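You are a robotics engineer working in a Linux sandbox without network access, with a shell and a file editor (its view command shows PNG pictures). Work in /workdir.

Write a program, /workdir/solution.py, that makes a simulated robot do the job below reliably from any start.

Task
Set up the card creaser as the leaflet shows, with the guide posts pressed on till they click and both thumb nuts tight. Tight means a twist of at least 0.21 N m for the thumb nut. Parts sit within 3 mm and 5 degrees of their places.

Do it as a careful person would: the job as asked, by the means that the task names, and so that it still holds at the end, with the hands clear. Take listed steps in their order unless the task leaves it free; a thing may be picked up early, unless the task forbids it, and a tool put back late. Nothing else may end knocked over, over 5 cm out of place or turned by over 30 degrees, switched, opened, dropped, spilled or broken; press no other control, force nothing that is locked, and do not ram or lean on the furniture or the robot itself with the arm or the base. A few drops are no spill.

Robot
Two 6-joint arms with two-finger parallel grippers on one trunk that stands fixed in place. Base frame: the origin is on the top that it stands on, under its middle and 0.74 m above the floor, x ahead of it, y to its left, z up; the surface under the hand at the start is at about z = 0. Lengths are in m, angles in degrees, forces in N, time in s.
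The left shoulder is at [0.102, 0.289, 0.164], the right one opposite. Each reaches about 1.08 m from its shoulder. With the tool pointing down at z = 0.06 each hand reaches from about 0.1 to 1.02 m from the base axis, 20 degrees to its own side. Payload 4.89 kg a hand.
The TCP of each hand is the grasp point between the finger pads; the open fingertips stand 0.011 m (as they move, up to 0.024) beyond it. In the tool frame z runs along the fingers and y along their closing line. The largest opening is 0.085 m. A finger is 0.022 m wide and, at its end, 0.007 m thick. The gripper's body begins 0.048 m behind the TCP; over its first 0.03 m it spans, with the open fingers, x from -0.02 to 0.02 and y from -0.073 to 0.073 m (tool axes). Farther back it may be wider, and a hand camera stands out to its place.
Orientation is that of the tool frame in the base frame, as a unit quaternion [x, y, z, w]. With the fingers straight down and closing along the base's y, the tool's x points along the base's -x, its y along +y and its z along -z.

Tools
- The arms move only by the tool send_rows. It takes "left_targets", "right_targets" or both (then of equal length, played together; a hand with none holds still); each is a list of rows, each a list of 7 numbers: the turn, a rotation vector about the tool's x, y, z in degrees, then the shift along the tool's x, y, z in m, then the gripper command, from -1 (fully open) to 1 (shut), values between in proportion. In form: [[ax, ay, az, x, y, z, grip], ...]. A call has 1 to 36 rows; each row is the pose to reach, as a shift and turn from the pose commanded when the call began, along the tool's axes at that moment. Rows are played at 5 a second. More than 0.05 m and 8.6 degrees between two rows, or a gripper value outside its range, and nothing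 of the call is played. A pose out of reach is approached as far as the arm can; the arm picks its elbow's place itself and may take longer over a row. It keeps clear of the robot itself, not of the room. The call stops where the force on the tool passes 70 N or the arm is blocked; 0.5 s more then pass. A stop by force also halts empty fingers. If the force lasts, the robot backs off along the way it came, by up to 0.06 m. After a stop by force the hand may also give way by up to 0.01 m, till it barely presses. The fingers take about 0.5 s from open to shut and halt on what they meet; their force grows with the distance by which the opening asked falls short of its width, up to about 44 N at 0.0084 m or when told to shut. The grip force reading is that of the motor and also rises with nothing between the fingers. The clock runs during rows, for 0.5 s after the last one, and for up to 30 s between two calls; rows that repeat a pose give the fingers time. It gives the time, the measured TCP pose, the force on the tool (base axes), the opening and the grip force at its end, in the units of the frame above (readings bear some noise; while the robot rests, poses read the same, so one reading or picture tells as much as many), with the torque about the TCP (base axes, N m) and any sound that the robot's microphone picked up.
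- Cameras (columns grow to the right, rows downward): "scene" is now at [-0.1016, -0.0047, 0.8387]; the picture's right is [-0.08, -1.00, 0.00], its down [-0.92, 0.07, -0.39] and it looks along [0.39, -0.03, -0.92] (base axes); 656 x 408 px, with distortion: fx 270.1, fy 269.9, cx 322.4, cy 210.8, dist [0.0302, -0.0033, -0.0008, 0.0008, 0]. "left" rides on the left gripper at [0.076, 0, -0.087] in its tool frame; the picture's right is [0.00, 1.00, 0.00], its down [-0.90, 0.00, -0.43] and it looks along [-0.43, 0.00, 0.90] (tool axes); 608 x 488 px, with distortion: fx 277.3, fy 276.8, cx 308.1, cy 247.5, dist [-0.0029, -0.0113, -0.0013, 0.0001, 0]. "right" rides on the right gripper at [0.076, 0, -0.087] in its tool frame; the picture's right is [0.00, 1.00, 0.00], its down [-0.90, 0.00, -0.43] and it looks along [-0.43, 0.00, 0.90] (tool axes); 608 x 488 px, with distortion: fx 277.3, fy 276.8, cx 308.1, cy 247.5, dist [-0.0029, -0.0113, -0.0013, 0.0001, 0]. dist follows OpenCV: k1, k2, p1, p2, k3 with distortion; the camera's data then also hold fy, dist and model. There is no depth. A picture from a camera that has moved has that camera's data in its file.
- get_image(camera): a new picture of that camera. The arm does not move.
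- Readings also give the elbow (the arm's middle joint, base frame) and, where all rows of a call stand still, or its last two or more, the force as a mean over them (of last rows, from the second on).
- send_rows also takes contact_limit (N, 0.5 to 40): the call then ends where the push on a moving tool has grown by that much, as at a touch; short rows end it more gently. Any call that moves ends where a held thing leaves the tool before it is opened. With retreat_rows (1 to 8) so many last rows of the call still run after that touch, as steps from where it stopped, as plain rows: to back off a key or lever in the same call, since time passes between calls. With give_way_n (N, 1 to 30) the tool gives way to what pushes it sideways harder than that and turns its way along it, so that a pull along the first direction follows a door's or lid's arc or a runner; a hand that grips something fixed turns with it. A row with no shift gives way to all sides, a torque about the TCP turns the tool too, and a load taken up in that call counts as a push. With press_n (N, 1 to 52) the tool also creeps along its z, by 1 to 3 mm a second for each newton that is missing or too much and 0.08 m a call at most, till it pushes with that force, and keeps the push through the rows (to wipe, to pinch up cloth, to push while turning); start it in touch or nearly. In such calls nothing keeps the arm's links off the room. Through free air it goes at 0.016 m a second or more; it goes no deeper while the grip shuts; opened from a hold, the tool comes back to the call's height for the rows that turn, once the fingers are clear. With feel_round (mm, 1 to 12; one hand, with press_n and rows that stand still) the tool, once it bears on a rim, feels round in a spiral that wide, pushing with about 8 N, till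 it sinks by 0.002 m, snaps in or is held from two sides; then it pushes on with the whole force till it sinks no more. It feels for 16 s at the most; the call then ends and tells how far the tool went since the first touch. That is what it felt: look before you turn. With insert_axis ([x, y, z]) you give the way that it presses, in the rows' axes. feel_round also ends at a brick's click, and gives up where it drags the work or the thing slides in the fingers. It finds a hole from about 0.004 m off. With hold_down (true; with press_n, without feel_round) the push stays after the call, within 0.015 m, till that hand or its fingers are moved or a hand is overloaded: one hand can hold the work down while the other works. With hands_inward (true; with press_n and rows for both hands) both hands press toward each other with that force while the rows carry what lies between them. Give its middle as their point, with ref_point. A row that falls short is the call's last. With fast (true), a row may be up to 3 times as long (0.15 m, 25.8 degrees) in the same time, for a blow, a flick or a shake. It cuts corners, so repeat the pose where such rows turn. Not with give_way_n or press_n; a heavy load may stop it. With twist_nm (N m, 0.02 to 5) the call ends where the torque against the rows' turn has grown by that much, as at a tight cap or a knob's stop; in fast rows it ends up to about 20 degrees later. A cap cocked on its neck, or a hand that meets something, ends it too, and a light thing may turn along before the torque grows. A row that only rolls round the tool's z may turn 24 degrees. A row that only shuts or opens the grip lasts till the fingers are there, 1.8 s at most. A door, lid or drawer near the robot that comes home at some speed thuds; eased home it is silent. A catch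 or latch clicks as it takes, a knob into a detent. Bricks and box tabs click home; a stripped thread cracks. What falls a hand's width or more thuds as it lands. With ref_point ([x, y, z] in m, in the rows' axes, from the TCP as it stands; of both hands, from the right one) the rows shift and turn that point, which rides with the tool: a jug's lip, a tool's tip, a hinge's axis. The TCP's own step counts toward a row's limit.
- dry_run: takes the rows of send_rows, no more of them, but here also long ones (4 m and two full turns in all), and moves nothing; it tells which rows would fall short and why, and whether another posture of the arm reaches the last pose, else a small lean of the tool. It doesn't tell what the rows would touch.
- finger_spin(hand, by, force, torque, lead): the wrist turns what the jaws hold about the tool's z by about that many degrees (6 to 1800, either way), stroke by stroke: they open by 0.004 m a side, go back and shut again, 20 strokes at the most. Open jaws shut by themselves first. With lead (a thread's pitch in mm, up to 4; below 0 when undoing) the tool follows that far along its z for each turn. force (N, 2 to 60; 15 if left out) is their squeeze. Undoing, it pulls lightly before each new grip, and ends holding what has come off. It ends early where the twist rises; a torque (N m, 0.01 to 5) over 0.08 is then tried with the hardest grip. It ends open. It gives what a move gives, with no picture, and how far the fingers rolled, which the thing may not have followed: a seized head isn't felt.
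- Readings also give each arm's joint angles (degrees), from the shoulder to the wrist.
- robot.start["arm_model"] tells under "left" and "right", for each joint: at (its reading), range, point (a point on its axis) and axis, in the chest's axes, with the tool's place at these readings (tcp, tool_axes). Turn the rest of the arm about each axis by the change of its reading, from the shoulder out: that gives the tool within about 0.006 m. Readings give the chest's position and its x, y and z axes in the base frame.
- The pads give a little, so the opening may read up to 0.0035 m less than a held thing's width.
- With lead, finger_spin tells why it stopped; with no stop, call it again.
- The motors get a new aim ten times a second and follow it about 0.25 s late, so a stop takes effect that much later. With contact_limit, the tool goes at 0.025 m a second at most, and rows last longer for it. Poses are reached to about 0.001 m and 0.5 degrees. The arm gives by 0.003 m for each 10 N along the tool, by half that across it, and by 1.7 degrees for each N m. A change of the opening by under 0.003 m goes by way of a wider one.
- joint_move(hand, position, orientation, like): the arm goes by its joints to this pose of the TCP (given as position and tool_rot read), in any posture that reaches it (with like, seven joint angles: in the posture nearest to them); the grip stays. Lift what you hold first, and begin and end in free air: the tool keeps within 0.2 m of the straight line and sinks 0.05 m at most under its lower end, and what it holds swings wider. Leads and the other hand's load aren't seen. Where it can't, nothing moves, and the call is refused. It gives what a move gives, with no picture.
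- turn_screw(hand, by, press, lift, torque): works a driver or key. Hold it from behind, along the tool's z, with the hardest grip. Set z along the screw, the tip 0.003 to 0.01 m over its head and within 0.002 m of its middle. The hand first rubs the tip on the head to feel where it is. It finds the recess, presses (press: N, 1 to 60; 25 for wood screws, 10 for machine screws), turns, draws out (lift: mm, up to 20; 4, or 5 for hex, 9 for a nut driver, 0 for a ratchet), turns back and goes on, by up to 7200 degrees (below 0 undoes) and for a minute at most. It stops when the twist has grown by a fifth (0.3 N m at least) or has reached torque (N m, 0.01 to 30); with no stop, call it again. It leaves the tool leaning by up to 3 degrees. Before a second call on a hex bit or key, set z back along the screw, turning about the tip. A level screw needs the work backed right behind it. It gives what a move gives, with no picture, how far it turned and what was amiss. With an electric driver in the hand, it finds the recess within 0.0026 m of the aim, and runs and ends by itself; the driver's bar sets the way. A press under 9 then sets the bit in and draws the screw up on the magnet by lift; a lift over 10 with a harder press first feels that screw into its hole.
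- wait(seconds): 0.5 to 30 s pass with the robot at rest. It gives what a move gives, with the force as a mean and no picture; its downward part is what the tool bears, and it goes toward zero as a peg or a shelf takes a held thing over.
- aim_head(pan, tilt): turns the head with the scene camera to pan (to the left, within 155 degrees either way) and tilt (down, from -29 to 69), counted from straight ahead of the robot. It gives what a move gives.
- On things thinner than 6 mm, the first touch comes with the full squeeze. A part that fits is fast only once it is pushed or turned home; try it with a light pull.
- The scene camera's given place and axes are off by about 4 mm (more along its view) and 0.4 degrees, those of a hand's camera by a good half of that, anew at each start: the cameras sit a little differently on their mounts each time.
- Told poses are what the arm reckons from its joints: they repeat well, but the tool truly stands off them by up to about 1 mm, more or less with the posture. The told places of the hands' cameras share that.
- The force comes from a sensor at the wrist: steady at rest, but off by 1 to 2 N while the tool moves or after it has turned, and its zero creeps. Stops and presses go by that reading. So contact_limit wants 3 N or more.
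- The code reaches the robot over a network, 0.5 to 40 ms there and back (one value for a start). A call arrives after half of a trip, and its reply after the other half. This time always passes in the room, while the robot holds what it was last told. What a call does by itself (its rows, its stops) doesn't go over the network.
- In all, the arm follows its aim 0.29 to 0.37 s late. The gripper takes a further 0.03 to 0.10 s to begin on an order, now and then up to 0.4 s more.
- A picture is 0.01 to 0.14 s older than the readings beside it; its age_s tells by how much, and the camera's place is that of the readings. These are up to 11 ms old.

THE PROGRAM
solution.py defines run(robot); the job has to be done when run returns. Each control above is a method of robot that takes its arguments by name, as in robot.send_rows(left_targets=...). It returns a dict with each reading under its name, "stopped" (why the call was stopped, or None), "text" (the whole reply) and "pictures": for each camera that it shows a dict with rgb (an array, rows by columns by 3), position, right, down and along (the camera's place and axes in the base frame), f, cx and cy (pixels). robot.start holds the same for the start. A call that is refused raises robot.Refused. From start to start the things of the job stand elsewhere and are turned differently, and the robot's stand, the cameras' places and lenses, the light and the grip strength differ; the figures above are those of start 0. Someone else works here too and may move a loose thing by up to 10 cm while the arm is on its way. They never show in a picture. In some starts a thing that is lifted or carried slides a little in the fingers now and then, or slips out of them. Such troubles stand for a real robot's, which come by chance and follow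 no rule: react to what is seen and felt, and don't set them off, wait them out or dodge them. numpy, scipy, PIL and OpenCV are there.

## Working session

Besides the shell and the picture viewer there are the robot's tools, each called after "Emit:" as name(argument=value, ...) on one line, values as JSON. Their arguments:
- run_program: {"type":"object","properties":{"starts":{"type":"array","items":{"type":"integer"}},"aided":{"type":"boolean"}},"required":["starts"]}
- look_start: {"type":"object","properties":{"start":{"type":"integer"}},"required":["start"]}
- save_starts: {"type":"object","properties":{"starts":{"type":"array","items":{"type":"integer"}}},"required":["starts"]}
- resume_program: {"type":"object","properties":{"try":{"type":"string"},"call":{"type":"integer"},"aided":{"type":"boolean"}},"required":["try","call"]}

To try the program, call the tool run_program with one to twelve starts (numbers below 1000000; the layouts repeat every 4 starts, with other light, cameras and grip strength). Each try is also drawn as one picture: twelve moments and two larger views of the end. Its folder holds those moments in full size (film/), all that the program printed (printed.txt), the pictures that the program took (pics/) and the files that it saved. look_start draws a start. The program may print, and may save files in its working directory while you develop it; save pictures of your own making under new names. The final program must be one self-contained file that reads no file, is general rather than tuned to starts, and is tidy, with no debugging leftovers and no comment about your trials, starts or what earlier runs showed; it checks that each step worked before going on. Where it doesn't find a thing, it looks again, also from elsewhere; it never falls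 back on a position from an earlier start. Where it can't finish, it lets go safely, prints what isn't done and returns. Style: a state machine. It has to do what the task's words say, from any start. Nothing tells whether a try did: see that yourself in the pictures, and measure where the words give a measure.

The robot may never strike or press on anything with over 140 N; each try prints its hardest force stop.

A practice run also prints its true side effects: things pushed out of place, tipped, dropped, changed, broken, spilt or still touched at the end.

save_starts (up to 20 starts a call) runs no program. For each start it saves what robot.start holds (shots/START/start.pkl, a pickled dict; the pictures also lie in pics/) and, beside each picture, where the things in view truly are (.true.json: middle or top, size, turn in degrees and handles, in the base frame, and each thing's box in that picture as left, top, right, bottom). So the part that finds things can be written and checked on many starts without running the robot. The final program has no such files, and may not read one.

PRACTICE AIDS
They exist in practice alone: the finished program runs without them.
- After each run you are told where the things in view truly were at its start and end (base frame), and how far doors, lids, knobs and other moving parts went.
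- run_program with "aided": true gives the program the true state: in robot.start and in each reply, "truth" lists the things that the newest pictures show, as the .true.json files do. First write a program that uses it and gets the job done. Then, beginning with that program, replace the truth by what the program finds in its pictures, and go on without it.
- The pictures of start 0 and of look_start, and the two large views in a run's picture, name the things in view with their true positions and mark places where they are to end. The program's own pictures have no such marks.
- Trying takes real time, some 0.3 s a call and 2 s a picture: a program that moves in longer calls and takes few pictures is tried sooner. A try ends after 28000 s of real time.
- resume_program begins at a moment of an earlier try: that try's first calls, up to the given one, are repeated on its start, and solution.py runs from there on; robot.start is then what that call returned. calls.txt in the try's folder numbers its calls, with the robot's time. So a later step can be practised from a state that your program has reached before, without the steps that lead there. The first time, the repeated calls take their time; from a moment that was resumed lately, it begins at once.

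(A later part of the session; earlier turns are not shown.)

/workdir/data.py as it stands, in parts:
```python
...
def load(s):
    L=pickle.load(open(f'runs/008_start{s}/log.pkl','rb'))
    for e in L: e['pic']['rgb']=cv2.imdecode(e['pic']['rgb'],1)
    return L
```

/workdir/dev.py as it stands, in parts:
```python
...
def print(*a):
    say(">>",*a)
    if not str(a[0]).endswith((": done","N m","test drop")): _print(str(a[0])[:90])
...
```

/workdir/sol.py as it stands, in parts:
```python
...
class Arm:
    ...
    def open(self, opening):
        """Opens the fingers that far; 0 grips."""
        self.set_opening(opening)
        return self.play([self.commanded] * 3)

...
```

```bash
cd /workdir && sed -n 668,712p runs/018_start1/log.txt | cut -c1-260; echo; sed -n 708,730p runs/018_start0/log.txt | cut -c1-220
```

```text
  #509 950.9 l 21  [0.1713, -0.2962, 0.1153] yaw -105.0 tilt 0.3 F [0.2, -0.3, 0.7] Tz -0.01 w 0.0461 
== aim thumb nut on the black side 1
  part [ 0.1704 -0.2946  0.0085] tilt 0 0.92
  #511 pic 78
== pick thumb nut on the black side 1
  part [ 0.1709 -0.2943  0.0085] tilt 0 0.93
  #513 952.8 l 1  [0.1718, -0.2939, 0.1148] yaw -105.0 tilt 0.3 F [0.3, -0.3, 0.6] Tz 0.01 w 0.0461 
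  #514 957.1 l 18 {'contact_limit': 5} [0.1719, -0.2943, 0.027] yaw -105.0 tilt 0.3 F [-0.2, 0.0, -0.2] Tz 0.01 w 0.0461 
  #516 pic 79
  JUDGE [-0.1328 -0.5623  0.    ] [0.83 1.  ]
  #517 959.7 l 3  [0.1719, -0.2943, 0.0271] yaw -105.0 tilt 0.3 F [0.03, 0.14, -0.05] Tz -0.01 w 0.0301 
== carry thumb nut on the black side 1
  #519 966.5 l 31  [0.2457, 0.0247, 0.2416] yaw 90.1 tilt 0.2 F [-1.9, 5.1, -4.9] Tz -0.1 w 0.0301 
  #521 pic 80
  HELD thumb nut [-0.8309  0.     27.0937] (array([-0.0991,  0.1358,  0.    ]), 'swing 0.0', array([0.65, 0.78]))
== fit_part thumb nut on the black side 1
  #522 968.5 l 1  [0.2457, 0.0246, 0.2416] yaw 90.0 tilt 0.2 F [-1.7, 4.5, -5.1] Tz -0.1 w 0.0301 
  #523 969.4 l 1 {'contact_limit': 5} [0.2459, 0.0245, 0.2373] yaw 90.0 tilt 0.2 F [0.1, -0.1, -0.9] Tz 0.0 w 0.0301 
      true slide [-0.3  0.8 24.9] 0
  #524 970.7 l 2  [0.2458, 0.0246, 0.2373] yaw 90.0 tilt 0.2 F [0.06, -0.03, -0.29] Tz 0.0 w 0.0355 
      true slide [-0.3  0.9 24.9] 0
  #525 972.2 l 3  [0.2459, 0.0246, 0.2373] yaw 90.0 tilt 0.2 F [0.08, 0.12, -0.03] Tz 0.01 w 0.0 
>> DROPPED thumb nut on the black side [0.2459 0.0246 0.2373]
>> thumb nut on the black side: test drop
== lost thumb nut on the black side 2
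>> thumb nut on the black side: it slipped out of the fingers
  #526 973.6 l 3  [0.2459, 0.0246, 0.2373] yaw 90.0 tilt 0.2 F [0.01, 0.13, 0.01] Tz 0.01 w 0.0381 
== feel_for_it thumb nut on the black side 2
  #527 975.3 l 5 {'contact_limit': 5} [0.2456, 0.0253, 0.2149] yaw 90.0 tilt 0.2 F [0.4, 0.0, -0.1] Tz 0.01 w 0.0381 
  #528 976.8 l 3  [0.2452, 0.0253, 0.2147] yaw 90.0 tilt 0.4 F [0.06, -0.38, 0.02] Tz -0.03 w 0.0296 
== carry thumb nut on the black side 3
      true slide [0.7 0.3 7.6] 0
  #530 977.8 l 1  [0.2453, 0.0258, 0.22] yaw 89.7 tilt 0.3 F [0.0, -0.2, -1.5] Tz -0.14 w 0.0296 ['stopped in row 1 (left hand): the force on the tool passed its limit at 70 N (the readings are from after the stop); the commanded']
>> thumb nut on the black side: the left hand didn't get where it was sent: stopped in row 1 (left hand): the force on the tool passed its limit at 70 N (the readings are from after the stop); the commanded pose is now the measured one
== set_down thumb nut on the black side 4
      true slide [-16.6   0.1  32.6] 0
  #532 979.0 l 10  [0.245, 0.0089, 0.2452] yaw 89.8 tilt 0.6 F [0.7, 1.2, -0.3] Tz -0.02 w 0.0 ['stopped in row 4 (left hand): the held thing left the tool; the commanded pose is now the measured one']
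>> thumb nut on the black side: the left hand didn't get where it was sent: stopped in row 4 (left hand): the held thing left the tool; the commanded pose is now the measured one
== lost thumb nut on the black side 5
>> thumb nut on the black side: it slipped out of the fingers
  #533 981.1 l 3  [0.2455, 0.0136, 0.2446] yaw 89.9 tilt 0.7 F [0.44, -0.07, -0.17] Tz 0.01 w 0.0381 
== search_near thumb nut on the black side 5
  #535 982.8 l 4  [0.2447, 0.0694, 0.2495] yaw 89.8 tilt 0.4 F [0.4, -0.3, -0.2] Tz -0.02 w 0.0851 
  #537 pic 81
  #539 992.2 l 33  [0.2018, -0.0053, 0.2493] yaw -149.7 tilt 0.2 F [1.9, -5.3, 4.7] Tz 0.1 w 0.0851 

== pick thumb nut on the amber side 1
  part [0.1904 0.3331 0.0085] tilt 0 0.92
  #539 823.4 r 1  [0.1906, 0.3335, 0.1149] yaw 120.1 tilt 0.3 F [-0.4, 0.0, -0.3] Tz 0.0 w 0.0461 
  #540 827.6 r 18 {'contact_limit': 5} [0.1905, 0.3332, 0.0272] yaw 120.1 tilt 0.3 F [-0.3, -0.2, 0.9] Tz 0.0 w 0.0461 
  #542 pic 83
  JUDGE [-0.3533  0.5627  0.    ] [0.64 1.  ]
  #543 829.6 r 1 {'contact_limit': 5} [0.1904, 0.3332, 0.027] yaw 120.1 tilt 0.3 F [-0.1, 0.0, 0.3] Tz 0.0 w 0.0461 
  #544 831.0 r 3  [0.19, 0.3331, 0.0269] yaw 120.1 tilt 0.3 F [-0.16, -0.12, -0.17] Tz 0.0 w 0.0295 
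== carry thumb nut on the amber side 1
      true slide [-10.5  40.2 212.3] 139
  #546 837.3 r 33  [0.234, 0.1224, 0.2466] yaw -50.9 tilt 0.4 F [1.0, -5.7, 0.4] Tz -0.03 w 0.0 ['heard: thud', 'stopped in row 29 (right hand): the held thing left the tool; the commanded pose is now the measured one']
>> thumb nut on the amber side: the right hand didn't get where it was sent: stopped in row 29 (right hand): the held thing left the tool; the commanded pose is now the measured one
== lost thumb nut on the amber side 2
>> thumb nut on the amber side: it slipped out of the fingers
  #547 838.9 r 3  [0.2342, 0.1237, 0.2464] yaw -50.9 tilt 0.4 F [1.14, -5.92, 0.54] Tz -0.03 w 0.0379 
== search_near thumb nut on the amber side 2
  #549 840.8 r 4  [0.2435, 0.1893, 0.2494] yaw -50.9 tilt 0.3 F [1.1, -6.0, 0.1] Tz -0.03 w 0.0852 
  #551 pic 84
== choose thumb nut on the amber side 2
== approach thumb nut on the amber side 3
  part [0.2743 0.1334 0.0085] tilt 0 0.75
>> thumb nut on the amber side: no hand can get at it
== choose thumb nut on the amber side 4
```

```bash
cd /workdir && sed -n 1085,1125p runs/018_start7/log.txt | cut -c1-300
```

```text
  JUDGE [-0.7695  0.7252  0.    ] [0.7 1. ]
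  #847 1295.7 r 1 {'contact_limit': 5} [0.1732, 0.3434, 0.0264] yaw 120.2 tilt 15.1 F [0.3, 0.4, -0.1] Tz 0.02 w 0.046 ['hardest press of base, trunk or arm so far: 71 N']
  #848 1297.2 r 3  [0.1725, 0.343, 0.0266] yaw 120.2 tilt 15.1 F [-0.49, 0.29, 1.34] Tz 0.02 w 0.0293 ['hardest press of base, trunk or arm so far: 71 N']
== carry thumb nut on the amber side 1
== set_down thumb nut on the amber side 1
  #850 1300.8 r 14  [0.332, 0.276, 0.0472] yaw 120.1 tilt 14.8 F [0.1, 0.4, -1.5] Tz 0.02 w 0.0293 ['hardest press of base, trunk or arm so far: 71 N']
  #851 1303.3 r 9 {'contact_limit': 4} [0.3323, 0.2764, 0.0268] yaw 120.1 tilt 14.8 F [-0.3, 0.5, 0.8] Tz -0.02 w 0.0293 ['hardest press of base, trunk or arm so far: 71 N', 'stopped in row 9 (right hand): TOUCH']
  #852 1304.4 r 2 {'contact_limit': 4} [0.3324, 0.2764, 0.0268] yaw 120.1 tilt 14.8 F [0.6, 0.0, 0.7] Tz 0.01 w 0.0293 ['hardest press of base, trunk or arm so far: 71 N', 'stopped in row 2 (right hand): TOUCH']
  #853 1305.9 r 3  [0.3324, 0.2764, 0.0268] yaw 120.1 tilt 14.8 F [0.28, 0.09, -0.04] Tz 0.01 w 0.0385 ['hardest press of base, trunk or arm so far: 71 N']
  #854 1307.0 r 2  [0.3321, 0.2759, 0.1149] yaw 120.1 tilt 14.8 F [0.0, -0.1, -0.4] Tz -0.01 w 0.0385 ['hardest press of base, trunk or arm so far: 71 N']
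== choose thumb nut on the amber side 1
== approach thumb nut on the amber side 2
  part [0.33   0.28   0.0085] tilt 0 1.00
  #856 1312.5 r 24  [0.4254, -0.411, 0.3796] yaw -19.8 tilt 0.2 F [7.0, -1.8, 1.0] Tz 0.16 w 0.0385 ['hardest press of base, trunk or arm so far: 71 N']
  #857 1317.0 l 19  [0.4242, 0.4103, 0.3803] yaw 20.4 tilt 0.4 F [10.1, 0.2, 6.3] Tz 0.04 w 0.0853 ['hardest press of base, trunk or arm so far: 71 N']
  #859 1321.5 l 18  [0.3297, 0.2794, 0.1153] yaw -90.2 tilt 0.2 F [0.7, 0.1, 0.3] Tz 0.02 w 0.0465 ['hardest press of base, trunk or arm so far: 71 N']
== aim thumb nut on the amber side 2
  part [0.33   0.28   0.0085] tilt 0 1.00
  #861 pic 128
== pick thumb nut on the amber side 2
  part [0.3307 0.2777 0.0085] tilt 0 0.92
  #863 1323.5 l 1  [0.3311, 0.2776, 0.1151] yaw -90.0 tilt 0.2 F [0.2, 0.2, 1.0] Tz 0.01 w 0.0465 ['hardest press of base, trunk or arm so far: 71 N']
  #864 1327.8 l 18 {'contact_limit': 5} [0.3309, 0.2775, 0.0263] yaw -90.0 tilt 0.0 F [-1.1, 0.8, 0.3] Tz 0.02 w 0.0465 ['hardest press of base, trunk or arm so far: 71 N']
  #866 pic 129
  JUDGE [-0.0136  0.1998  0.    ] [0.73 1.  ]
  #867 1330.3 l 3  [0.3309, 0.2775, 0.0263] yaw -90.0 tilt 0.0 F [-0.68, 0.87, 0.31] Tz -0.01 w 0.0293 ['hardest press of base, trunk or arm so far: 71 N']
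== carry thumb nut on the amber side 2
  #869 1333.2 l 11  [0.2448, 0.0749, 0.2411] yaw -90.0 tilt 0.0 F [-0.1, 0.6, -0.7] Tz 0.0 w 0.0288 ['hardest press of base, trunk or arm so far: 71 N']
  #871 pic 130
  HELD thumb nut [ 0.3714  0.     26.3   ] (array([-1.2244,  0.0586,  0.    ]), 'swing 0.0', array([0.61, 0.74]))
== fit_part thumb nut on the amber side 2
  #872 1335.2 l 1  [0.2448, 0.076, 0.2407] yaw -90.0 tilt 0.0 F [0.0, -0.3, -0.8] Tz 0.0 w 0.0288 ['hardest press of base, trunk or arm so far: 71 N']
  #873 1336.7 l 4 {'contact_limit': 5} [0.2448, 0.0766, 0.2237] yaw -90.0 tilt 0.0 F [0.2, 0.3, -0.5] Tz 0.01 w 0.0288 ['hardest press of base, trunk or arm so far: 71 N']
  #874 1338.8 l 7 {'contact_limit': 4} [0.2449, 0.0758, 0.2118] yaw -89.5 tilt 0.0 F [-0.1, -0.6, 0.4] Tz -0.01 w 0.0288 ['hardest press of base, trunk or arm so far: 71 N', 'stopped in row 7 (left hand): TOUCH']
  #875 1339.7 l 1 {'contact_limit': 4} [0.2449, 0.0758, 0.2118] yaw -89.5 tilt 0.2 F [0.7, -3.7, 2.1] Tz -0.01 w 0.0288 ['hardest press of base, trunk or arm so far: 71 N']
== tighten thumb nut on the amber side 2
  #876 1341.0 l 3 {'press_n': 6} [0.2449, 0.0758, 0.2118] yaw -89.6 tilt 0.2 F [0.49, -3.42, 4.28] Tz -0.03 w 0.0288 ['hardest press of base, trunk or arm so far: 71 N']
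  #877 1403.9 l 0 {'by': 900, 'lead': 1.25, 'torque': 0.3} [0.2447, 0.0753, 0.2082] yaw -88.9 tilt 1.2 F [0.92, -0.19, -0.04] Tz -0.02 w 0.0445 ['hardest press of base, trunk or arm so far: 71 N', 'fingers rolled: 900.0', 'strokes: 7']
  #878 1466.5 l 0 {'by': 900, 'lead': 1.25, 'torque': 0.3} [0.2446, 0.0757, 0.2045] yaw -88.5 tilt 1.5 F [0.74, 0.03, -1.16] Tz -0.01 w 0.0445 ['hardest press of base, trunk or arm so far: 71 N', 'fingers rolled: 900.0', 'strokes: 7']
  #879 1504.2 l 0 {'by': 900, 'lead': 1.25, 'torque': 0.3} [0.2449, 0.0757, 0.2034] yaw -54.0 tilt 2.2 F [3.27, 0.21, 1.22] Tz -0.03 w 0.0435 ['hardest press of base, trunk or arm so far: 71 N', 'fingers rolled: 377.0', 'strokes: 5', 'stopped: the twist at the wrist rose to the torque asked for']
== check thumb nut on the amber side 2
```

```bash
cd /workdir && grep -l "hardest press" runs/*/log.txt; n=$(grep -n "hardest press" runs/018_start7/log.txt | head -1 | cut -d: -f1); sed -n "$((n-45)),$((n+6))p" runs/018_start7/log.txt | grep -v "true slide" | cut -c1-230
```

```text
runs/018_start7/log.txt
  #91 163.0 l 3  [0.3011, 0.0614, 0.1422] yaw -77.8 tilt 0.3 F [0.19, -0.04, -0.3] Tz 0.0 w 0.028 
== feel_for_it guide post on the amber side 2
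  #92 166.7 l 15 {'contact_limit': 5} [0.3008, 0.0609, 0.0686] yaw -77.8 tilt 0.3 F [-1.1, -0.3, 0.1] Tz 0.0 w 0.028 
  #93 168.2 l 3  [0.3008, 0.0609, 0.0685] yaw -77.8 tilt 0.3 F [-1.11, -0.42, 0.2] Tz 0.0 w 0.0 
  #94 169.7 l 3  [0.3008, 0.0609, 0.0685] yaw -77.8 tilt 0.3 F [-1.08, -0.48, 0.2] Tz 0.0 w 0.028 
== search_near guide post on the amber side 2
  #95 171.1 l 4  [0.3012, 0.0616, 0.2452] yaw -77.8 tilt 0.4 F [-0.3, 0.0, -0.6] Tz -0.03 w 0.028 
  #97 173.0 l 4  [0.3116, 0.0117, 0.2493] yaw -77.8 tilt 0.2 F [-0.7, 0.2, -0.2] Tz 0.0 w 0.0853 
  #99 pic 17
== choose guide post on the amber side 2
== approach guide post on the amber side 3
  part [0.4026 0.0578 0.01  ] tilt 90 0.56
  #101 180.4 l 15  [0.4003, 0.0579, 0.115] yaw 3.8 tilt 0.4 F [7.3, -0.7, 4.4] Tz 0.03 w 0.0365 
== aim guide post on the amber side 3
  part [0.4026 0.0578 0.01  ] tilt 90 0.56
  #103 pic 18
== pick guide post on the amber side 3
  part [0.4024 0.0579 0.01  ] tilt 90 0.63
  #105 183.3 l 1  [0.4001, 0.058, 0.1147] yaw 2.3 tilt 0.3 F [7.1, -0.6, 4.7] Tz 0.03 w 0.0365 
  #106 187.6 l 18 {'contact_limit': 5} [0.3999, 0.0577, 0.0272] yaw 2.3 tilt 0.3 F [-0.5, 0.7, 0.4] Tz 0.0 w 0.0365 
  #108 pic 19
  JUDGE [-0.8705 -0.1096  0.    ] [0.62 1.  ]
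  #109 189.6 l 1 {'contact_limit': 5} [0.3989, 0.0575, 0.027] yaw 2.3 tilt 0.3 F [0.8, -0.1, -0.1] Tz -0.01 w 0.0365 
  #110 191.0 l 3  [0.3989, 0.0574, 0.0272] yaw 1.8 tilt 0.3 F [1.01, -0.29, 0.2] Tz -0.01 w 0.0195 
== carry guide post on the amber side 3
== set_down guide post on the amber side 3
  #112 195.2 l 17  [0.388, 0.0682, 0.0473] yaw 46.7 tilt 0.3 F [5.3, 0.1, 2.1] Tz 0.0 w 0.0195 
  #113 197.7 l 9 {'contact_limit': 4} [0.3882, 0.0671, 0.0272] yaw 46.7 tilt 0.3 F [-0.2, -0.3, -0.4] Tz 0.0 w 0.0195 ['stopped in row 9 (left hand): TOUCH']
  #114 198.7 l 2 {'contact_limit': 4} [0.3882, 0.0672, 0.0272] yaw 46.7 tilt 0.3 F [0.4, -0.4, 1.4] Tz 0.0 w 0.0195 ['stopped in row 2 (left hand): TOUCH']
  #115 200.7 l 3  [0.3881, 0.0671, 0.0272] yaw 46.7 tilt 0.2 F [-0.05, -0.49, 0.59] Tz 0.0 w 0.0285 
  #116 201.7 l 2  [0.3877, 0.0673, 0.1147] yaw 46.7 tilt 0.3 F [-0.5, -0.6, 0.1] Tz -0.03 w 0.0285 
== choose guide post on the amber side 3
== approach guide post on the amber side 4
  part [0.39 0.07 0.01] tilt 90 1.00
  #118 204.8 l 12  [0.3817, 0.0615, 0.1148] yaw 47.1 tilt 44.9 F [-1.3, -2.4, 1.6] Tz 0.03 w 0.0285 
== aim guide post on the amber side 4
  part [0.39 0.07 0.01] tilt 90 1.00
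  #120 pic 20
== pick guide post on the amber side 4
  part [0.391  0.0689 0.01  ] tilt 90 0.43
  #122 208.0 l 1  [0.383, 0.0594, 0.115] yaw 47.4 tilt 44.7 F [-1.3, -1.8, 1.6] Tz 0.0 w 0.0285 
  #123 211.9 l 18 {'contact_limit': 5} [0.3827, 0.06, 0.0389] yaw 47.9 tilt 45.0 F [0.1, 0.7, -0.7] Tz -0.03 w 0.0285 ['the left forearm leant on something, up to 25 N', 'stopped in row 18 (left hand): the arm was blocked (forearm
  #124 213.0 l 3 {'contact_limit': 5} [0.3837, 0.0589, 0.0393] yaw 48.0 tilt 45.0 F [-1.1, -0.4, 0.7] Tz -0.07 w 0.0285 ['the left forearm leant on something, up to 72 N', 'hardest press of base, trunk or arm so far: 69 N', 'stopp
  #126 pic 21
  JUDGE [1.3552 0.7859 0.    ] [0.53 1.  ]
== search_near guide post on the amber side 4
  #127 215.8 l 5  [0.3822, 0.06, 0.2449] yaw 47.8 tilt 44.8 F [-1.1, 0.5, 0.2] Tz -0.14 w 0.0285 ['hardest press of base, trunk or arm so far: 69 N']
  #129 218.4 l 8  [0.4249, 0.1061, 0.25] yaw 48.2 tilt 0.3 F [0.8, 1.1, -0.4] Tz 0.02 w 0.0848 ['hardest press of base, trunk or arm so far: 69 N']
  #131 pic 22
```

```bash
cd /workdir && cat > am.py <<'E'
import pickle, numpy as np
np.set_printoptions(precision=4, suppress=True, linewidth=200)
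s=pickle.load(open('shots/0/start.pkl','rb'))
am=s['arm_model']
for side in ('left','right'):
    print(side)
    m=am[side]
    if isinstance(m,dict):
        for k,v in m.items(): 
            if k=='joints':
                for j in v: print('  ',j)
            else: print('  ',k,v)
    else: print(m)
print([k for k in s])
E
python3 am.py; grep -n "leant" runs/*/log.txt | cut -c1-400
```

```text
left
   at [-17.65, 5.15, 0.0, 87.51, 92.64, 89.99, -17.66]
   range [[-170.0, 170.0], [-95.0, 112.0], [0.0, 0.0], [2.0, 164.0], [-66.0, 273.0], [-170.0, 170.0], [-175.0, 175.0]]
   point [[0.06, 0.42, 0.0], [0.1018, 0.2885, 0.0], [0.1018, 0.2885, 0.0], [0.0985, 0.4249, 0.4233], [0.4716, 0.5436, 0.4051], [0.5101, 0.4226, 0.4051], [0.6054, 0.4529, 0.3051]]
   axis [[0.0, 0.0, -1.0], [-0.3032, 0.9529, 0.0], [0.0, 0.0, 0.0], [-0.3032, 0.9529, 0.0], [0.3032, -0.9529, 0.0], [0.9529, 0.3032, -0.0004], [0.0003, 0.0003, 1.0]]
   slides [False, False, False, False, False, False, False]
   tcp [0.6053, 0.4529, 0.163]
   tool_axes [[-1.0, 0.0001, 0.0003], [0.0001, 1.0, -0.0003], [-0.0003, -0.0003, -1.0]]
right
   at [20.84, 11.91, 0.0, 78.45, 90.37, 90.03, 20.86]
   range [[-170.0, 170.0], [-95.0, 112.0], [0.0, 0.0], [2.0, 164.0], [-66.0, 273.0], [-170.0, 170.0], [-175.0, 175.0]]
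   point [[0.06, -0.42, 0.0], [0.0109, -0.291, 0.0], [0.0109, -0.291, 0.0], [0.1395, -0.3823, 0.4159], [0.5058, -0.2428, 0.4135], [0.4606, -0.1241, 0.4135], [0.5541, -0.0886, 0.3135]]
   axis [[0.0, 0.0, 1.0], [-0.3557, 0.9346, 0.0], [0.0, 0.0, 0.0], [-0.3557, 0.9346, 0.0], [0.3557, -0.9346, 0.0], [-0.9346, -0.3557, -0.0003], [0.0004, -0.0004, -1.0]]
   slides [False, False, False, False, False, False, False]
   tcp [0.5542, -0.0887, 0.1714]
   tool_axes [[-1.0, 0.0005, -0.0004], [0.0005, 1.0, -0.0004], [0.0004, -0.0004, -1.0]]
['stopped', 'text', 'time_s', 'left_position', 'left_tool_rot', 'left_ft_force', 'left_ft_torque', 'left_grip_width', 'left_grip_force', 'left_joint angles', 'left_elbow', 'right_position', 'right_tool_rot', 'right_ft_force', 'right_ft_torque', 'right_grip_width', 'right_grip_force', 'right_joint angles', 'right_elbow', 'chest position', 'chest axes', 'head pan, tilt', 'pictures', 'arm_model']
runs/018_start7/log.txt:186:  #123 211.9 l 18 {'contact_limit': 5} [0.3827, 0.06, 0.0389] yaw 47.9 tilt 45.0 F [0.1, 0.7, -0.7] Tz -0.03 w 0.0285 ['the left forearm leant on something, up to 25 N', 'stopped in row 18 (left hand): the arm was blocked (forearm on something outside); the commanded pose is now the measured one']
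runs/018_start7/log.txt:187:  #124 213.0 l 3 {'contact_limit': 5} [0.3837, 0.0589, 0.0393] yaw 48.0 tilt 45.0 F [-1.1, -0.4, 0.7] Tz -0.07 w 0.0285 ['the left forearm leant on something, up to 72 N', 'hardest press of base, trunk or arm so far: 69 N', 'stopped in row 3 (left hand): the arm was blocked (forearm on something outside); the commanded pose is now the measured one']
runs/018_start7/log.txt:204:  #138 232.1 l 18 {'contact_limit': 5} [0.3842, 0.0586, 0.04] yaw 46.5 tilt 44.8 F [1.1, -0.2, -0.4] Tz 0.08 w 0.0275 ['the left forearm leant on something, up to 69 N', 'hardest press of base, trunk or arm so far: 69 N', 'stopped in row 18 (left hand): the arm was blocked (forearm on something outside); the commanded pose is now the measured one']
runs/018_start7/log.txt:205:  #139 233.2 l 3 {'contact_limit': 5} [0.3849, 0.0571, 0.0409] yaw 46.5 tilt 44.8 F [0.4, -0.3, 0.0] Tz 0.03 w 0.0275 ['the left forearm leant on something, up to 73 N', 'hardest press of base, trunk or arm so far: 71 N', 'stopped in row 3 (left hand): the arm was blocked (forearm on something outside); the commanded pose is now the measured one']
```

```bash
cd /workdir && sed -n 182,340p runs/018_start6/log.txt | grep -v "true slide\|== choose" | uniq -c | cut -c5-190 | grep -v "#[0-9]* [0-9.]* [lr] [0-9] " | head -110
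```

```text
  1 >> guide post on the amber side: it slipped out of the fingers
  1 == feel_for_it guide post on the amber side 2
  1   #121 210.1 r 33 {'contact_limit': 5} [0.3005, 0.0596, 0.0679] yaw -79.3 tilt 0.2 F [0.1, -0.2, 0.0] Tz 0.01 w 0.0279 
  1 == search_near guide post on the amber side 2
  1   #128 pic 20
  1   #130 223.4 r 18  [0.3387, 0.0918, 0.2502] yaw 40.3 tilt 0.1 F [1.1, 2.3, 0.9] Tz 0.15 w 0.0852 
  1   #132 pic 21
  1 == approach guide post on the amber side 3
  1   part [0.287  0.2002 0.024 ] tilt 0 0.66
  1   #134 229.9 r 14  [0.4242, -0.4106, 0.3811] yaw -19.9 tilt 0.3 F [0.1, 1.6, 0.0] Tz 0.07 w 0.0852 
  1   #135 234.5 l 19  [0.4252, 0.4104, 0.3791] yaw 20.0 tilt 0.3 F [1.0, 0.8, 0.0] Tz -0.03 w 0.0852 
  1   #137 237.8 l 11  [0.2863, 0.2001, 0.1146] yaw 0.0 tilt 0.3 F [1.4, 0.4, -0.3] Tz -0.04 w 0.0364 
  1 == aim guide post on the amber side 3
  1   part [0.287  0.2002 0.024 ] tilt 0 0.66
  1   #139 pic 22
  1 == approach guide post on the amber side 4
  1   part [0.2864 0.2018 0.01  ] tilt 90 0.90
  1   #141 243.9 l 17  [0.2832, 0.1872, 0.1143] yaw 80.8 tilt 0.2 F [0.5, -0.1, -0.2] Tz 0.0 w 0.0283 
  1 == aim guide post on the amber side 4
  1   part [0.2864 0.2018 0.01  ] tilt 90 0.90
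  1   #143 pic 23
  1 == approach guide post on the amber side 5
  1   part [0.2869 0.2065 0.01  ] tilt 90 0.60
  1   #145 249.2 l 12  [0.4251, 0.4106, 0.3796] yaw 19.8 tilt 0.3 F [0.9, -0.8, -0.3] Tz -0.03 w 0.0283 
  1   #146 253.4 l 18  [0.1349, 0.1563, 0.6999] yaw -45.0 tilt 0.1 F [1.5, 0.1, -0.8] Tz -0.07 w 0.0283 
  1   #148 258.2 r 19  [0.2903, 0.2226, 0.1133] yaw -100.3 tilt 15.3 F [0.1, -0.2, -0.1] Tz -0.01 w 0.0276 
  1 == aim guide post on the amber side 5
  1   part [0.2869 0.2065 0.01  ] tilt 90 0.60
  1   #150 pic 24
  1 == approach guide post on the amber side 6
  1   part [0.2877 0.2128 0.024 ] tilt 0 0.63
  1   #152 265.1 r 19  [0.4252, -0.4109, 0.3803] yaw -20.3 tilt 0.4 F [0.3, 1.7, 0.0] Tz 0.06 w 0.0279 
  1   #153 269.5 l 19  [0.4253, 0.4105, 0.38] yaw 20.1 tilt 0.3 F [0.9, 0.0, -0.4] Tz -0.03 w 0.0283 
  1   #155 272.5 l 11  [0.287, 0.2126, 0.1147] yaw -30.3 tilt 0.3 F [1.8, -0.2, -0.5] Tz -0.05 w 0.0364 
  1 == aim guide post on the amber side 6
  1   part [0.2877 0.2128 0.024 ] tilt 0 0.63
  1   #157 pic 25
  1 == approach guide post on the amber side 7
  1   part [0.2871 0.2071 0.01  ] tilt 90 0.60
  1   #159 277.8 l 11  [0.4248, 0.4105, 0.3795] yaw 20.1 tilt 0.0 F [0.8, -0.1, -0.5] Tz -0.03 w 0.0364 
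  1   #160 282.0 l 18  [0.1336, 0.1555, 0.6996] yaw -45.0 tilt 0.1 F [1.9, 0.4, -0.8] Tz -0.08 w 0.0364 
  1   dry: right hand would fall short: (row 7: joint 3 at its end (1 is at the shoulder); short by 0.023 m and 3.0 degrees; no clear posture
  1   dry: right hand would fall short: (row 8: joint 3 at its end (1 is at the shoulder); short by 0.027 m and 0.0 degrees; no clear posture
  1   dry: right hand would fall short: (row 10: joint 3 at its end (1 is at the shoulder); short by 0.016 m and 5.0 degrees; no clear postur
  1   dry: right hand would fall short: (row 7: joint 3 at its end (1 is at the shoulder); short by 0.013 m and 2.0 degrees; no clear posture
  1   dry: right hand would fall short: (row 8: joint 3 at its end (1 is at the shoulder); short by 0.014 m and 0.0 degrees; no clear posture
  1   dry: right hand would fall short: (row 10: joint 3 at its end (1 is at the shoulder); short by 0.008 m and 2.0 degrees; no clear postur
  1   dry: right hand would fall short: (row 7: joint 3 at its end (1 is at the shoulder); short by 0.026 m and 4.0 degrees; no clear posture
  1   dry: right hand would fall short: (row 8: joint 3 at its end (1 is at the shoulder); short by 0.027 m and 0.0 degrees; no clear posture
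  1   dry: right hand would fall short: (row 10: joint 3 at its end (1 is at the shoulder); short by 0.019 m and 6.0 degrees; no clear postur
  1   dry: right hand would fall short: (row 7: joint 3 at its end (1 is at the shoulder); short by 0.013 m and 2.0 degrees; no clear posture
  1   dry: right hand would fall short: (row 8: joint 3 at its end (1 is at the shoulder); short by 0.014 m and 0.0 degrees; no clear posture
  1   dry: right hand would fall short: (row 10: joint 3 at its end (1 is at the shoulder); short by 0.011 m and 4.0 degrees; no clear postur
  1   #175 287.4 l 19  [0.4262, 0.4111, 0.3803] yaw 20.0 tilt 0.3 F [1.4, -0.3, -0.1] Tz -0.03 w 0.0364 
  1   #177 292.1 l 19  [0.2901, 0.2209, 0.1152] yaw -99.7 tilt 0.2 F [1.8, -0.4, -0.5] Tz -0.08 w 0.0283 
  1 == aim guide post on the amber side 7
  1   part [0.2871 0.2071 0.01  ] tilt 90 0.60
  1   #179 pic 26
  1 == approach guide post on the amber side 8
  1   part [0.2854 0.1992 0.01  ] tilt 90 0.57
  1   #181 298.8 l 19  [0.4258, 0.4103, 0.3795] yaw 19.8 tilt 0.5 F [0.8, -0.3, -0.7] Tz -0.04 w 0.0283 
  1   #182 303.9 l 18  [0.1358, 0.1556, 0.6994] yaw -44.8 tilt 0.0 F [1.3, -0.2, -0.3] Tz -0.07 w 0.0283 
  1   dry: right hand would fall short: (row 7: joint 3 at its end (1 is at the shoulder); short by 0.016 m and 2.0 degrees; no clear posture
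  1   dry: right hand would fall short: (row 8: joint 3 at its end (1 is at the shoulder); short by 0.018 m and 0.0 degrees; no clear posture
  1   dry: right hand would fall short: (row 10: joint 3 at its end (1 is at the shoulder); short by 0.011 m and 3.0 degrees; no clear postur
  1   dry: right hand would fall short: (row 7: joint 3 at its end (1 is at the shoulder); short by 0.018 m and 3.0 degrees; no clear posture
  1   dry: right hand would fall short: (row 8: joint 3 at its end (1 is at the shoulder); short by 0.018 m and 0.0 degrees; no clear posture
  1   dry: right hand would fall short: (row 10: joint 3 at its end (1 is at the shoulder); short by 0.013 m and 5.0 degrees; no clear postur
  1   #191 309.2 l 19  [0.4259, 0.4104, 0.3799] yaw 20.0 tilt 0.3 F [1.1, -0.4, -0.9] Tz -0.03 w 0.0283 
  1   #193 314.7 l 20  [0.2847, 0.187, 0.115] yaw -100.0 tilt 0.0 F [1.9, -0.4, -0.9] Tz -0.07 w 0.0283 
  1 == aim guide post on the amber side 8
  1   part [0.2854 0.1992 0.01  ] tilt 90 0.57
  1   #195 pic 27
  1 == pick guide post on the amber side 8
  1   part [0.2857 0.1999 0.01  ] tilt 90 0.65
  1   #198 321.8 l 18 {'contact_limit': 5} [0.2841, 0.1878, 0.0272] yaw -99.5 tilt 0.2 F [-0.3, -0.5, 0.1] Tz 0.02 w 0.0283 
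  1   #200 pic 28
  1   JUDGE [-0.433   0.1047  0.    ] [0.35 1.  ]
  1 == carry guide post on the amber side 8
  1 == set_down guide post on the amber side 8
  1   #203 331.9 l 34  [0.4221, 0.2316, 0.0479] yaw 80.2 tilt 0.5 F [-1.5, 0.4, 0.4] Tz 0.09 w 0.0196 
  1 == approach guide post on the amber side 9
  1   part [0.42 0.22 0.01] tilt 90 1.00
  1   #209 345.5 l 35  [0.4156, 0.1956, 0.1146] yaw -99.3 tilt 45.2 F [-1.7, -4.4, -4.1] Tz -0.12 w 0.0283 
  1 == aim guide post on the amber side 9
  1   part [0.42 0.22 0.01] tilt 90 1.00
  1   #211 pic 29
  1 == pick guide post on the amber side 9
  1   part [0.42   0.2157 0.01  ] tilt 90 0.87
  1   #214 352.6 l 18 {'contact_limit': 5} [0.4166, 0.1914, 0.026] yaw -100.0 tilt 45.0 F [0.2, -0.9, 0.2] Tz 0.04 w 0.0279 
  1   #216 pic 30
  1   JUDGE [0.5797 0.1805 0.    ] [0.76 1.  ]
  1 == carry guide post on the amber side 9
  1 == set_down guide post on the amber side 9
  1   #219 363.0 l 36  [0.3904, 0.2037, 0.2702] yaw 58.9 tilt 34.4 F [3.8, 2.9, 3.1] Tz 0.17 w 0.02 
  1 == approach guide post on the amber side 10
  1   part [0.39  0.22  0.024] tilt 0 1.00
  1   #226 374.2 l 13  [0.3904, 0.2199, 0.1155] yaw 75.0 tilt 0.1 F [-1.2, 1.5, 1.0] Tz -0.03 w 0.036 
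  1 == aim guide post on the amber side 10
  1   part [0.39  0.22  0.024] tilt 0 1.00
  1   #228 pic 31
  1 == approach guide post on the amber side 11
  1   part [0.3898 0.2191 0.024 ] tilt 180 0.87
  1   #230 381.1 l 20  [0.3743, 0.2157, 0.1152] yaw 15.2 tilt 45.0 F [1.9, 1.9, 1.1] Tz -0.2 w 0.036 
  1 == aim guide post on the amber side 11
  1   part [0.3898 0.2191 0.024 ] tilt 180 0.87
  1   #232 pic 32
  1 == pick guide post on the amber side 11
  1   part [0.3895 0.2188 0.024 ] tilt 180 0.80
  1   #235 387.9 l 16 {'contact_limit': 5} [0.3745, 0.2148, 0.0383] yaw 14.8 tilt 45.0 F [-0.1, 0.0, 0.1] Tz 0.0 w 0.036 
```

```bash
cd /workdir && cat det3.py; cat ed.py; cat fake.py; cat build.sh; nproc
```

```text
# detection on logged pictures against the truth
from lg import *
import sys, time, collections, lg
K={k.name:k for k in KINDS}; C=collections.Counter()
for run in sys.argv[2:]:
    L=log(run); steps=leaflet_steps(); fall=set()
    for i,e in enumerate(L):
        if 'tcp' not in e or not e.get('truth') or e['state'] not in ('aim','search_near','search_table','calibrate_hands'): continue
        P=PP(e['plate'] or next(x['plate'] for x in L if x['cam']==e['cam'] and x.get('plate')))
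        v=View(pic(e),e['tcp'],PP(next(x['mount'] for x in L if x['cam']==e['cam'] and x.get('plate'))),e['opening'])
        T=Table(); T.done=steps[:e['ndone']]; kinds=list({s.kind for s in steps[e['ndone']:]})
        odd=[t for t in e['truth'] if t['name'] in K and t['tilt']>8 and not (t['tilt']>170 and not K[t['name']].underside)]
        if sys.argv[1]=='odd':
            if not odd or e['state']=='calibrate_hands': continue
            T.fallen={K[t['name']] for t in odd}
        area=WORK_AREA if e['state']=='calibrate_hands' else square(e['tcp'],0.13 if e['state']=='aim' else 0.25)
        t0=time.time(); S=T.find(v,P,area,kinds); dt=time.time()-t0
        for s in S:
            m=[t for t in e['truth'] if t['name']==s.kind.name and gap(t['centre'],s.centre)<0.008]
            if not m: print(run,i,'FALSE',s.kind.name,s.centre,round(s.pose.tilt),'%.2f'%s.score); C['false']+=1
            elif m[0] in odd: print(run,i,e['state'],s.kind.name,'err',np.round((s.centre-m[0]['centre'])*1000),'tilt',round(s.pose.tilt),m[0]['tilt'],'head %.0f %.2f'%(heading(s.axis),s.score),'%.1fs'%dt)
            else: C['ok']+=1
        for t in odd:
            if gap(t['centre'],e['tcp'])<0.12 and not any(gap(t['centre'],s.centre)<0.008 for s in S): print(run,i,e['state'],'MISSED',t['name'],[(np.round((s.centre-t['centre'])*1000),round(s.pose.tilt),round(s.score,2)) for s in T.find(v,P,square(t['centre'],0.008),[K[t['name']]],0.4)])
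    lg._c.clear()
print(C)
def sub(p,*pairs):
    s=open('/workdir/'+p).read()
    for a,b in pairs:
        assert s.count(a)==1,(p,a,s.count(a))
        s=s.replace(a,b)
    open('/workdir/'+p,'w').write(s)
def between(p,a,b,new):
    s=open('/workdir/'+p).read()
    assert s.count(a)==1,(a,s.count(a))
    i=s.index(a); j=s.index(b,i+1) if b else len(s)
    open('/workdir/'+p,'w').write(s[:i]+new+s[j:])
# offline smoke test: planner only, with the truth of a logged run
from lg import *
import solution as S, pickle, time
class R: start=pickle.load(open('shots/4/start.pkl','rb')); Refused=ValueError
L=log('014_start20'); j=S.Job(R())
for e in L[:12]:
    a=j.arms[e['cam']=='left']
    if e['plate']: a.plate=S.Pose(PP(e['plate']).at,PP(e['plate']).rot)
K={k.name:k for k in S.KINDS}
for t in L[10]['truth']+L[0]['truth']:
    if t['name'] in K: j.table.remember(S.Sighting(K[t['name']],S.Pose(vec(*t['centre'][:2],0),turn('z',t['yaw'])),0.9,0.3))
for rot in (turn('y',90),turn('x',90),turn('x',180)):
  for k in (S.POST,S.BLUE,S.GUIDE,S.NUT):
    j.todo=[s for s in S.leaflet_steps() if s.kind is k]; j.arm=a=j.arms[0]
    part=S.Sighting(k,k.resting(turn('z',30)*rot).moved(vec(0.36,-0.05,0)),1,0.3)
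    j.table.loose=[p for p in j.table.loose if gap(p.centre,part.centre)>0.13]
    t=time.time(); G=j.rank_grasps(a,part,S.RIGHTING) or j.rank_grasps(a,part,(0,)); j.grasp=g=G[0]; j.held=g.held
    tool,p=next(j.placings())
    low=lambda T:T(S.hand_points(g.width))[:,2].min()
    print(k.name,round(part.pose.tilt),len(G),'lean',g.lean,'swing %.0f w %.3f low %.4f'%(S.swing_of(g.held),g.width,low(g.tool)),'->',p.centre,'tilt %.0f low %.4f'%(p.pose.tilt,low(tool)),round(time.time()-t,1))
j.todo=S.leaflet_steps()
while j.todo and j.known():
    j.tries=0; j.choose(); a=min(j.arms,key=lambda a:gap(a.base,j.part.centre)); G=j.rank_grasps(a,j.part,(0,))
    if not G: a=j.other(a); G=j.rank_grasps(a,j.part,(0,))
    j.arm=a; j.grasp=G[0]; j.held=G[0].held; seats=j.seats(); j.seat=seats[0]
    print(j.step,a.name,G[0].tool.at,[round(s.yaw,1) for s in seats[:3]],round(a.roll(j.tool_at(0.2))[1]),round(j.release_level(),4),j.sits_well())
    j.table.forget(j.part); j.table.done.append(j.todo.pop(0))
#!/bin/bash
# usage: build.sh [extra dev files...]
cd /workdir; cat src/[0-9]*.py > sol.py; cat sol.py "$@" > solution.py
2
```

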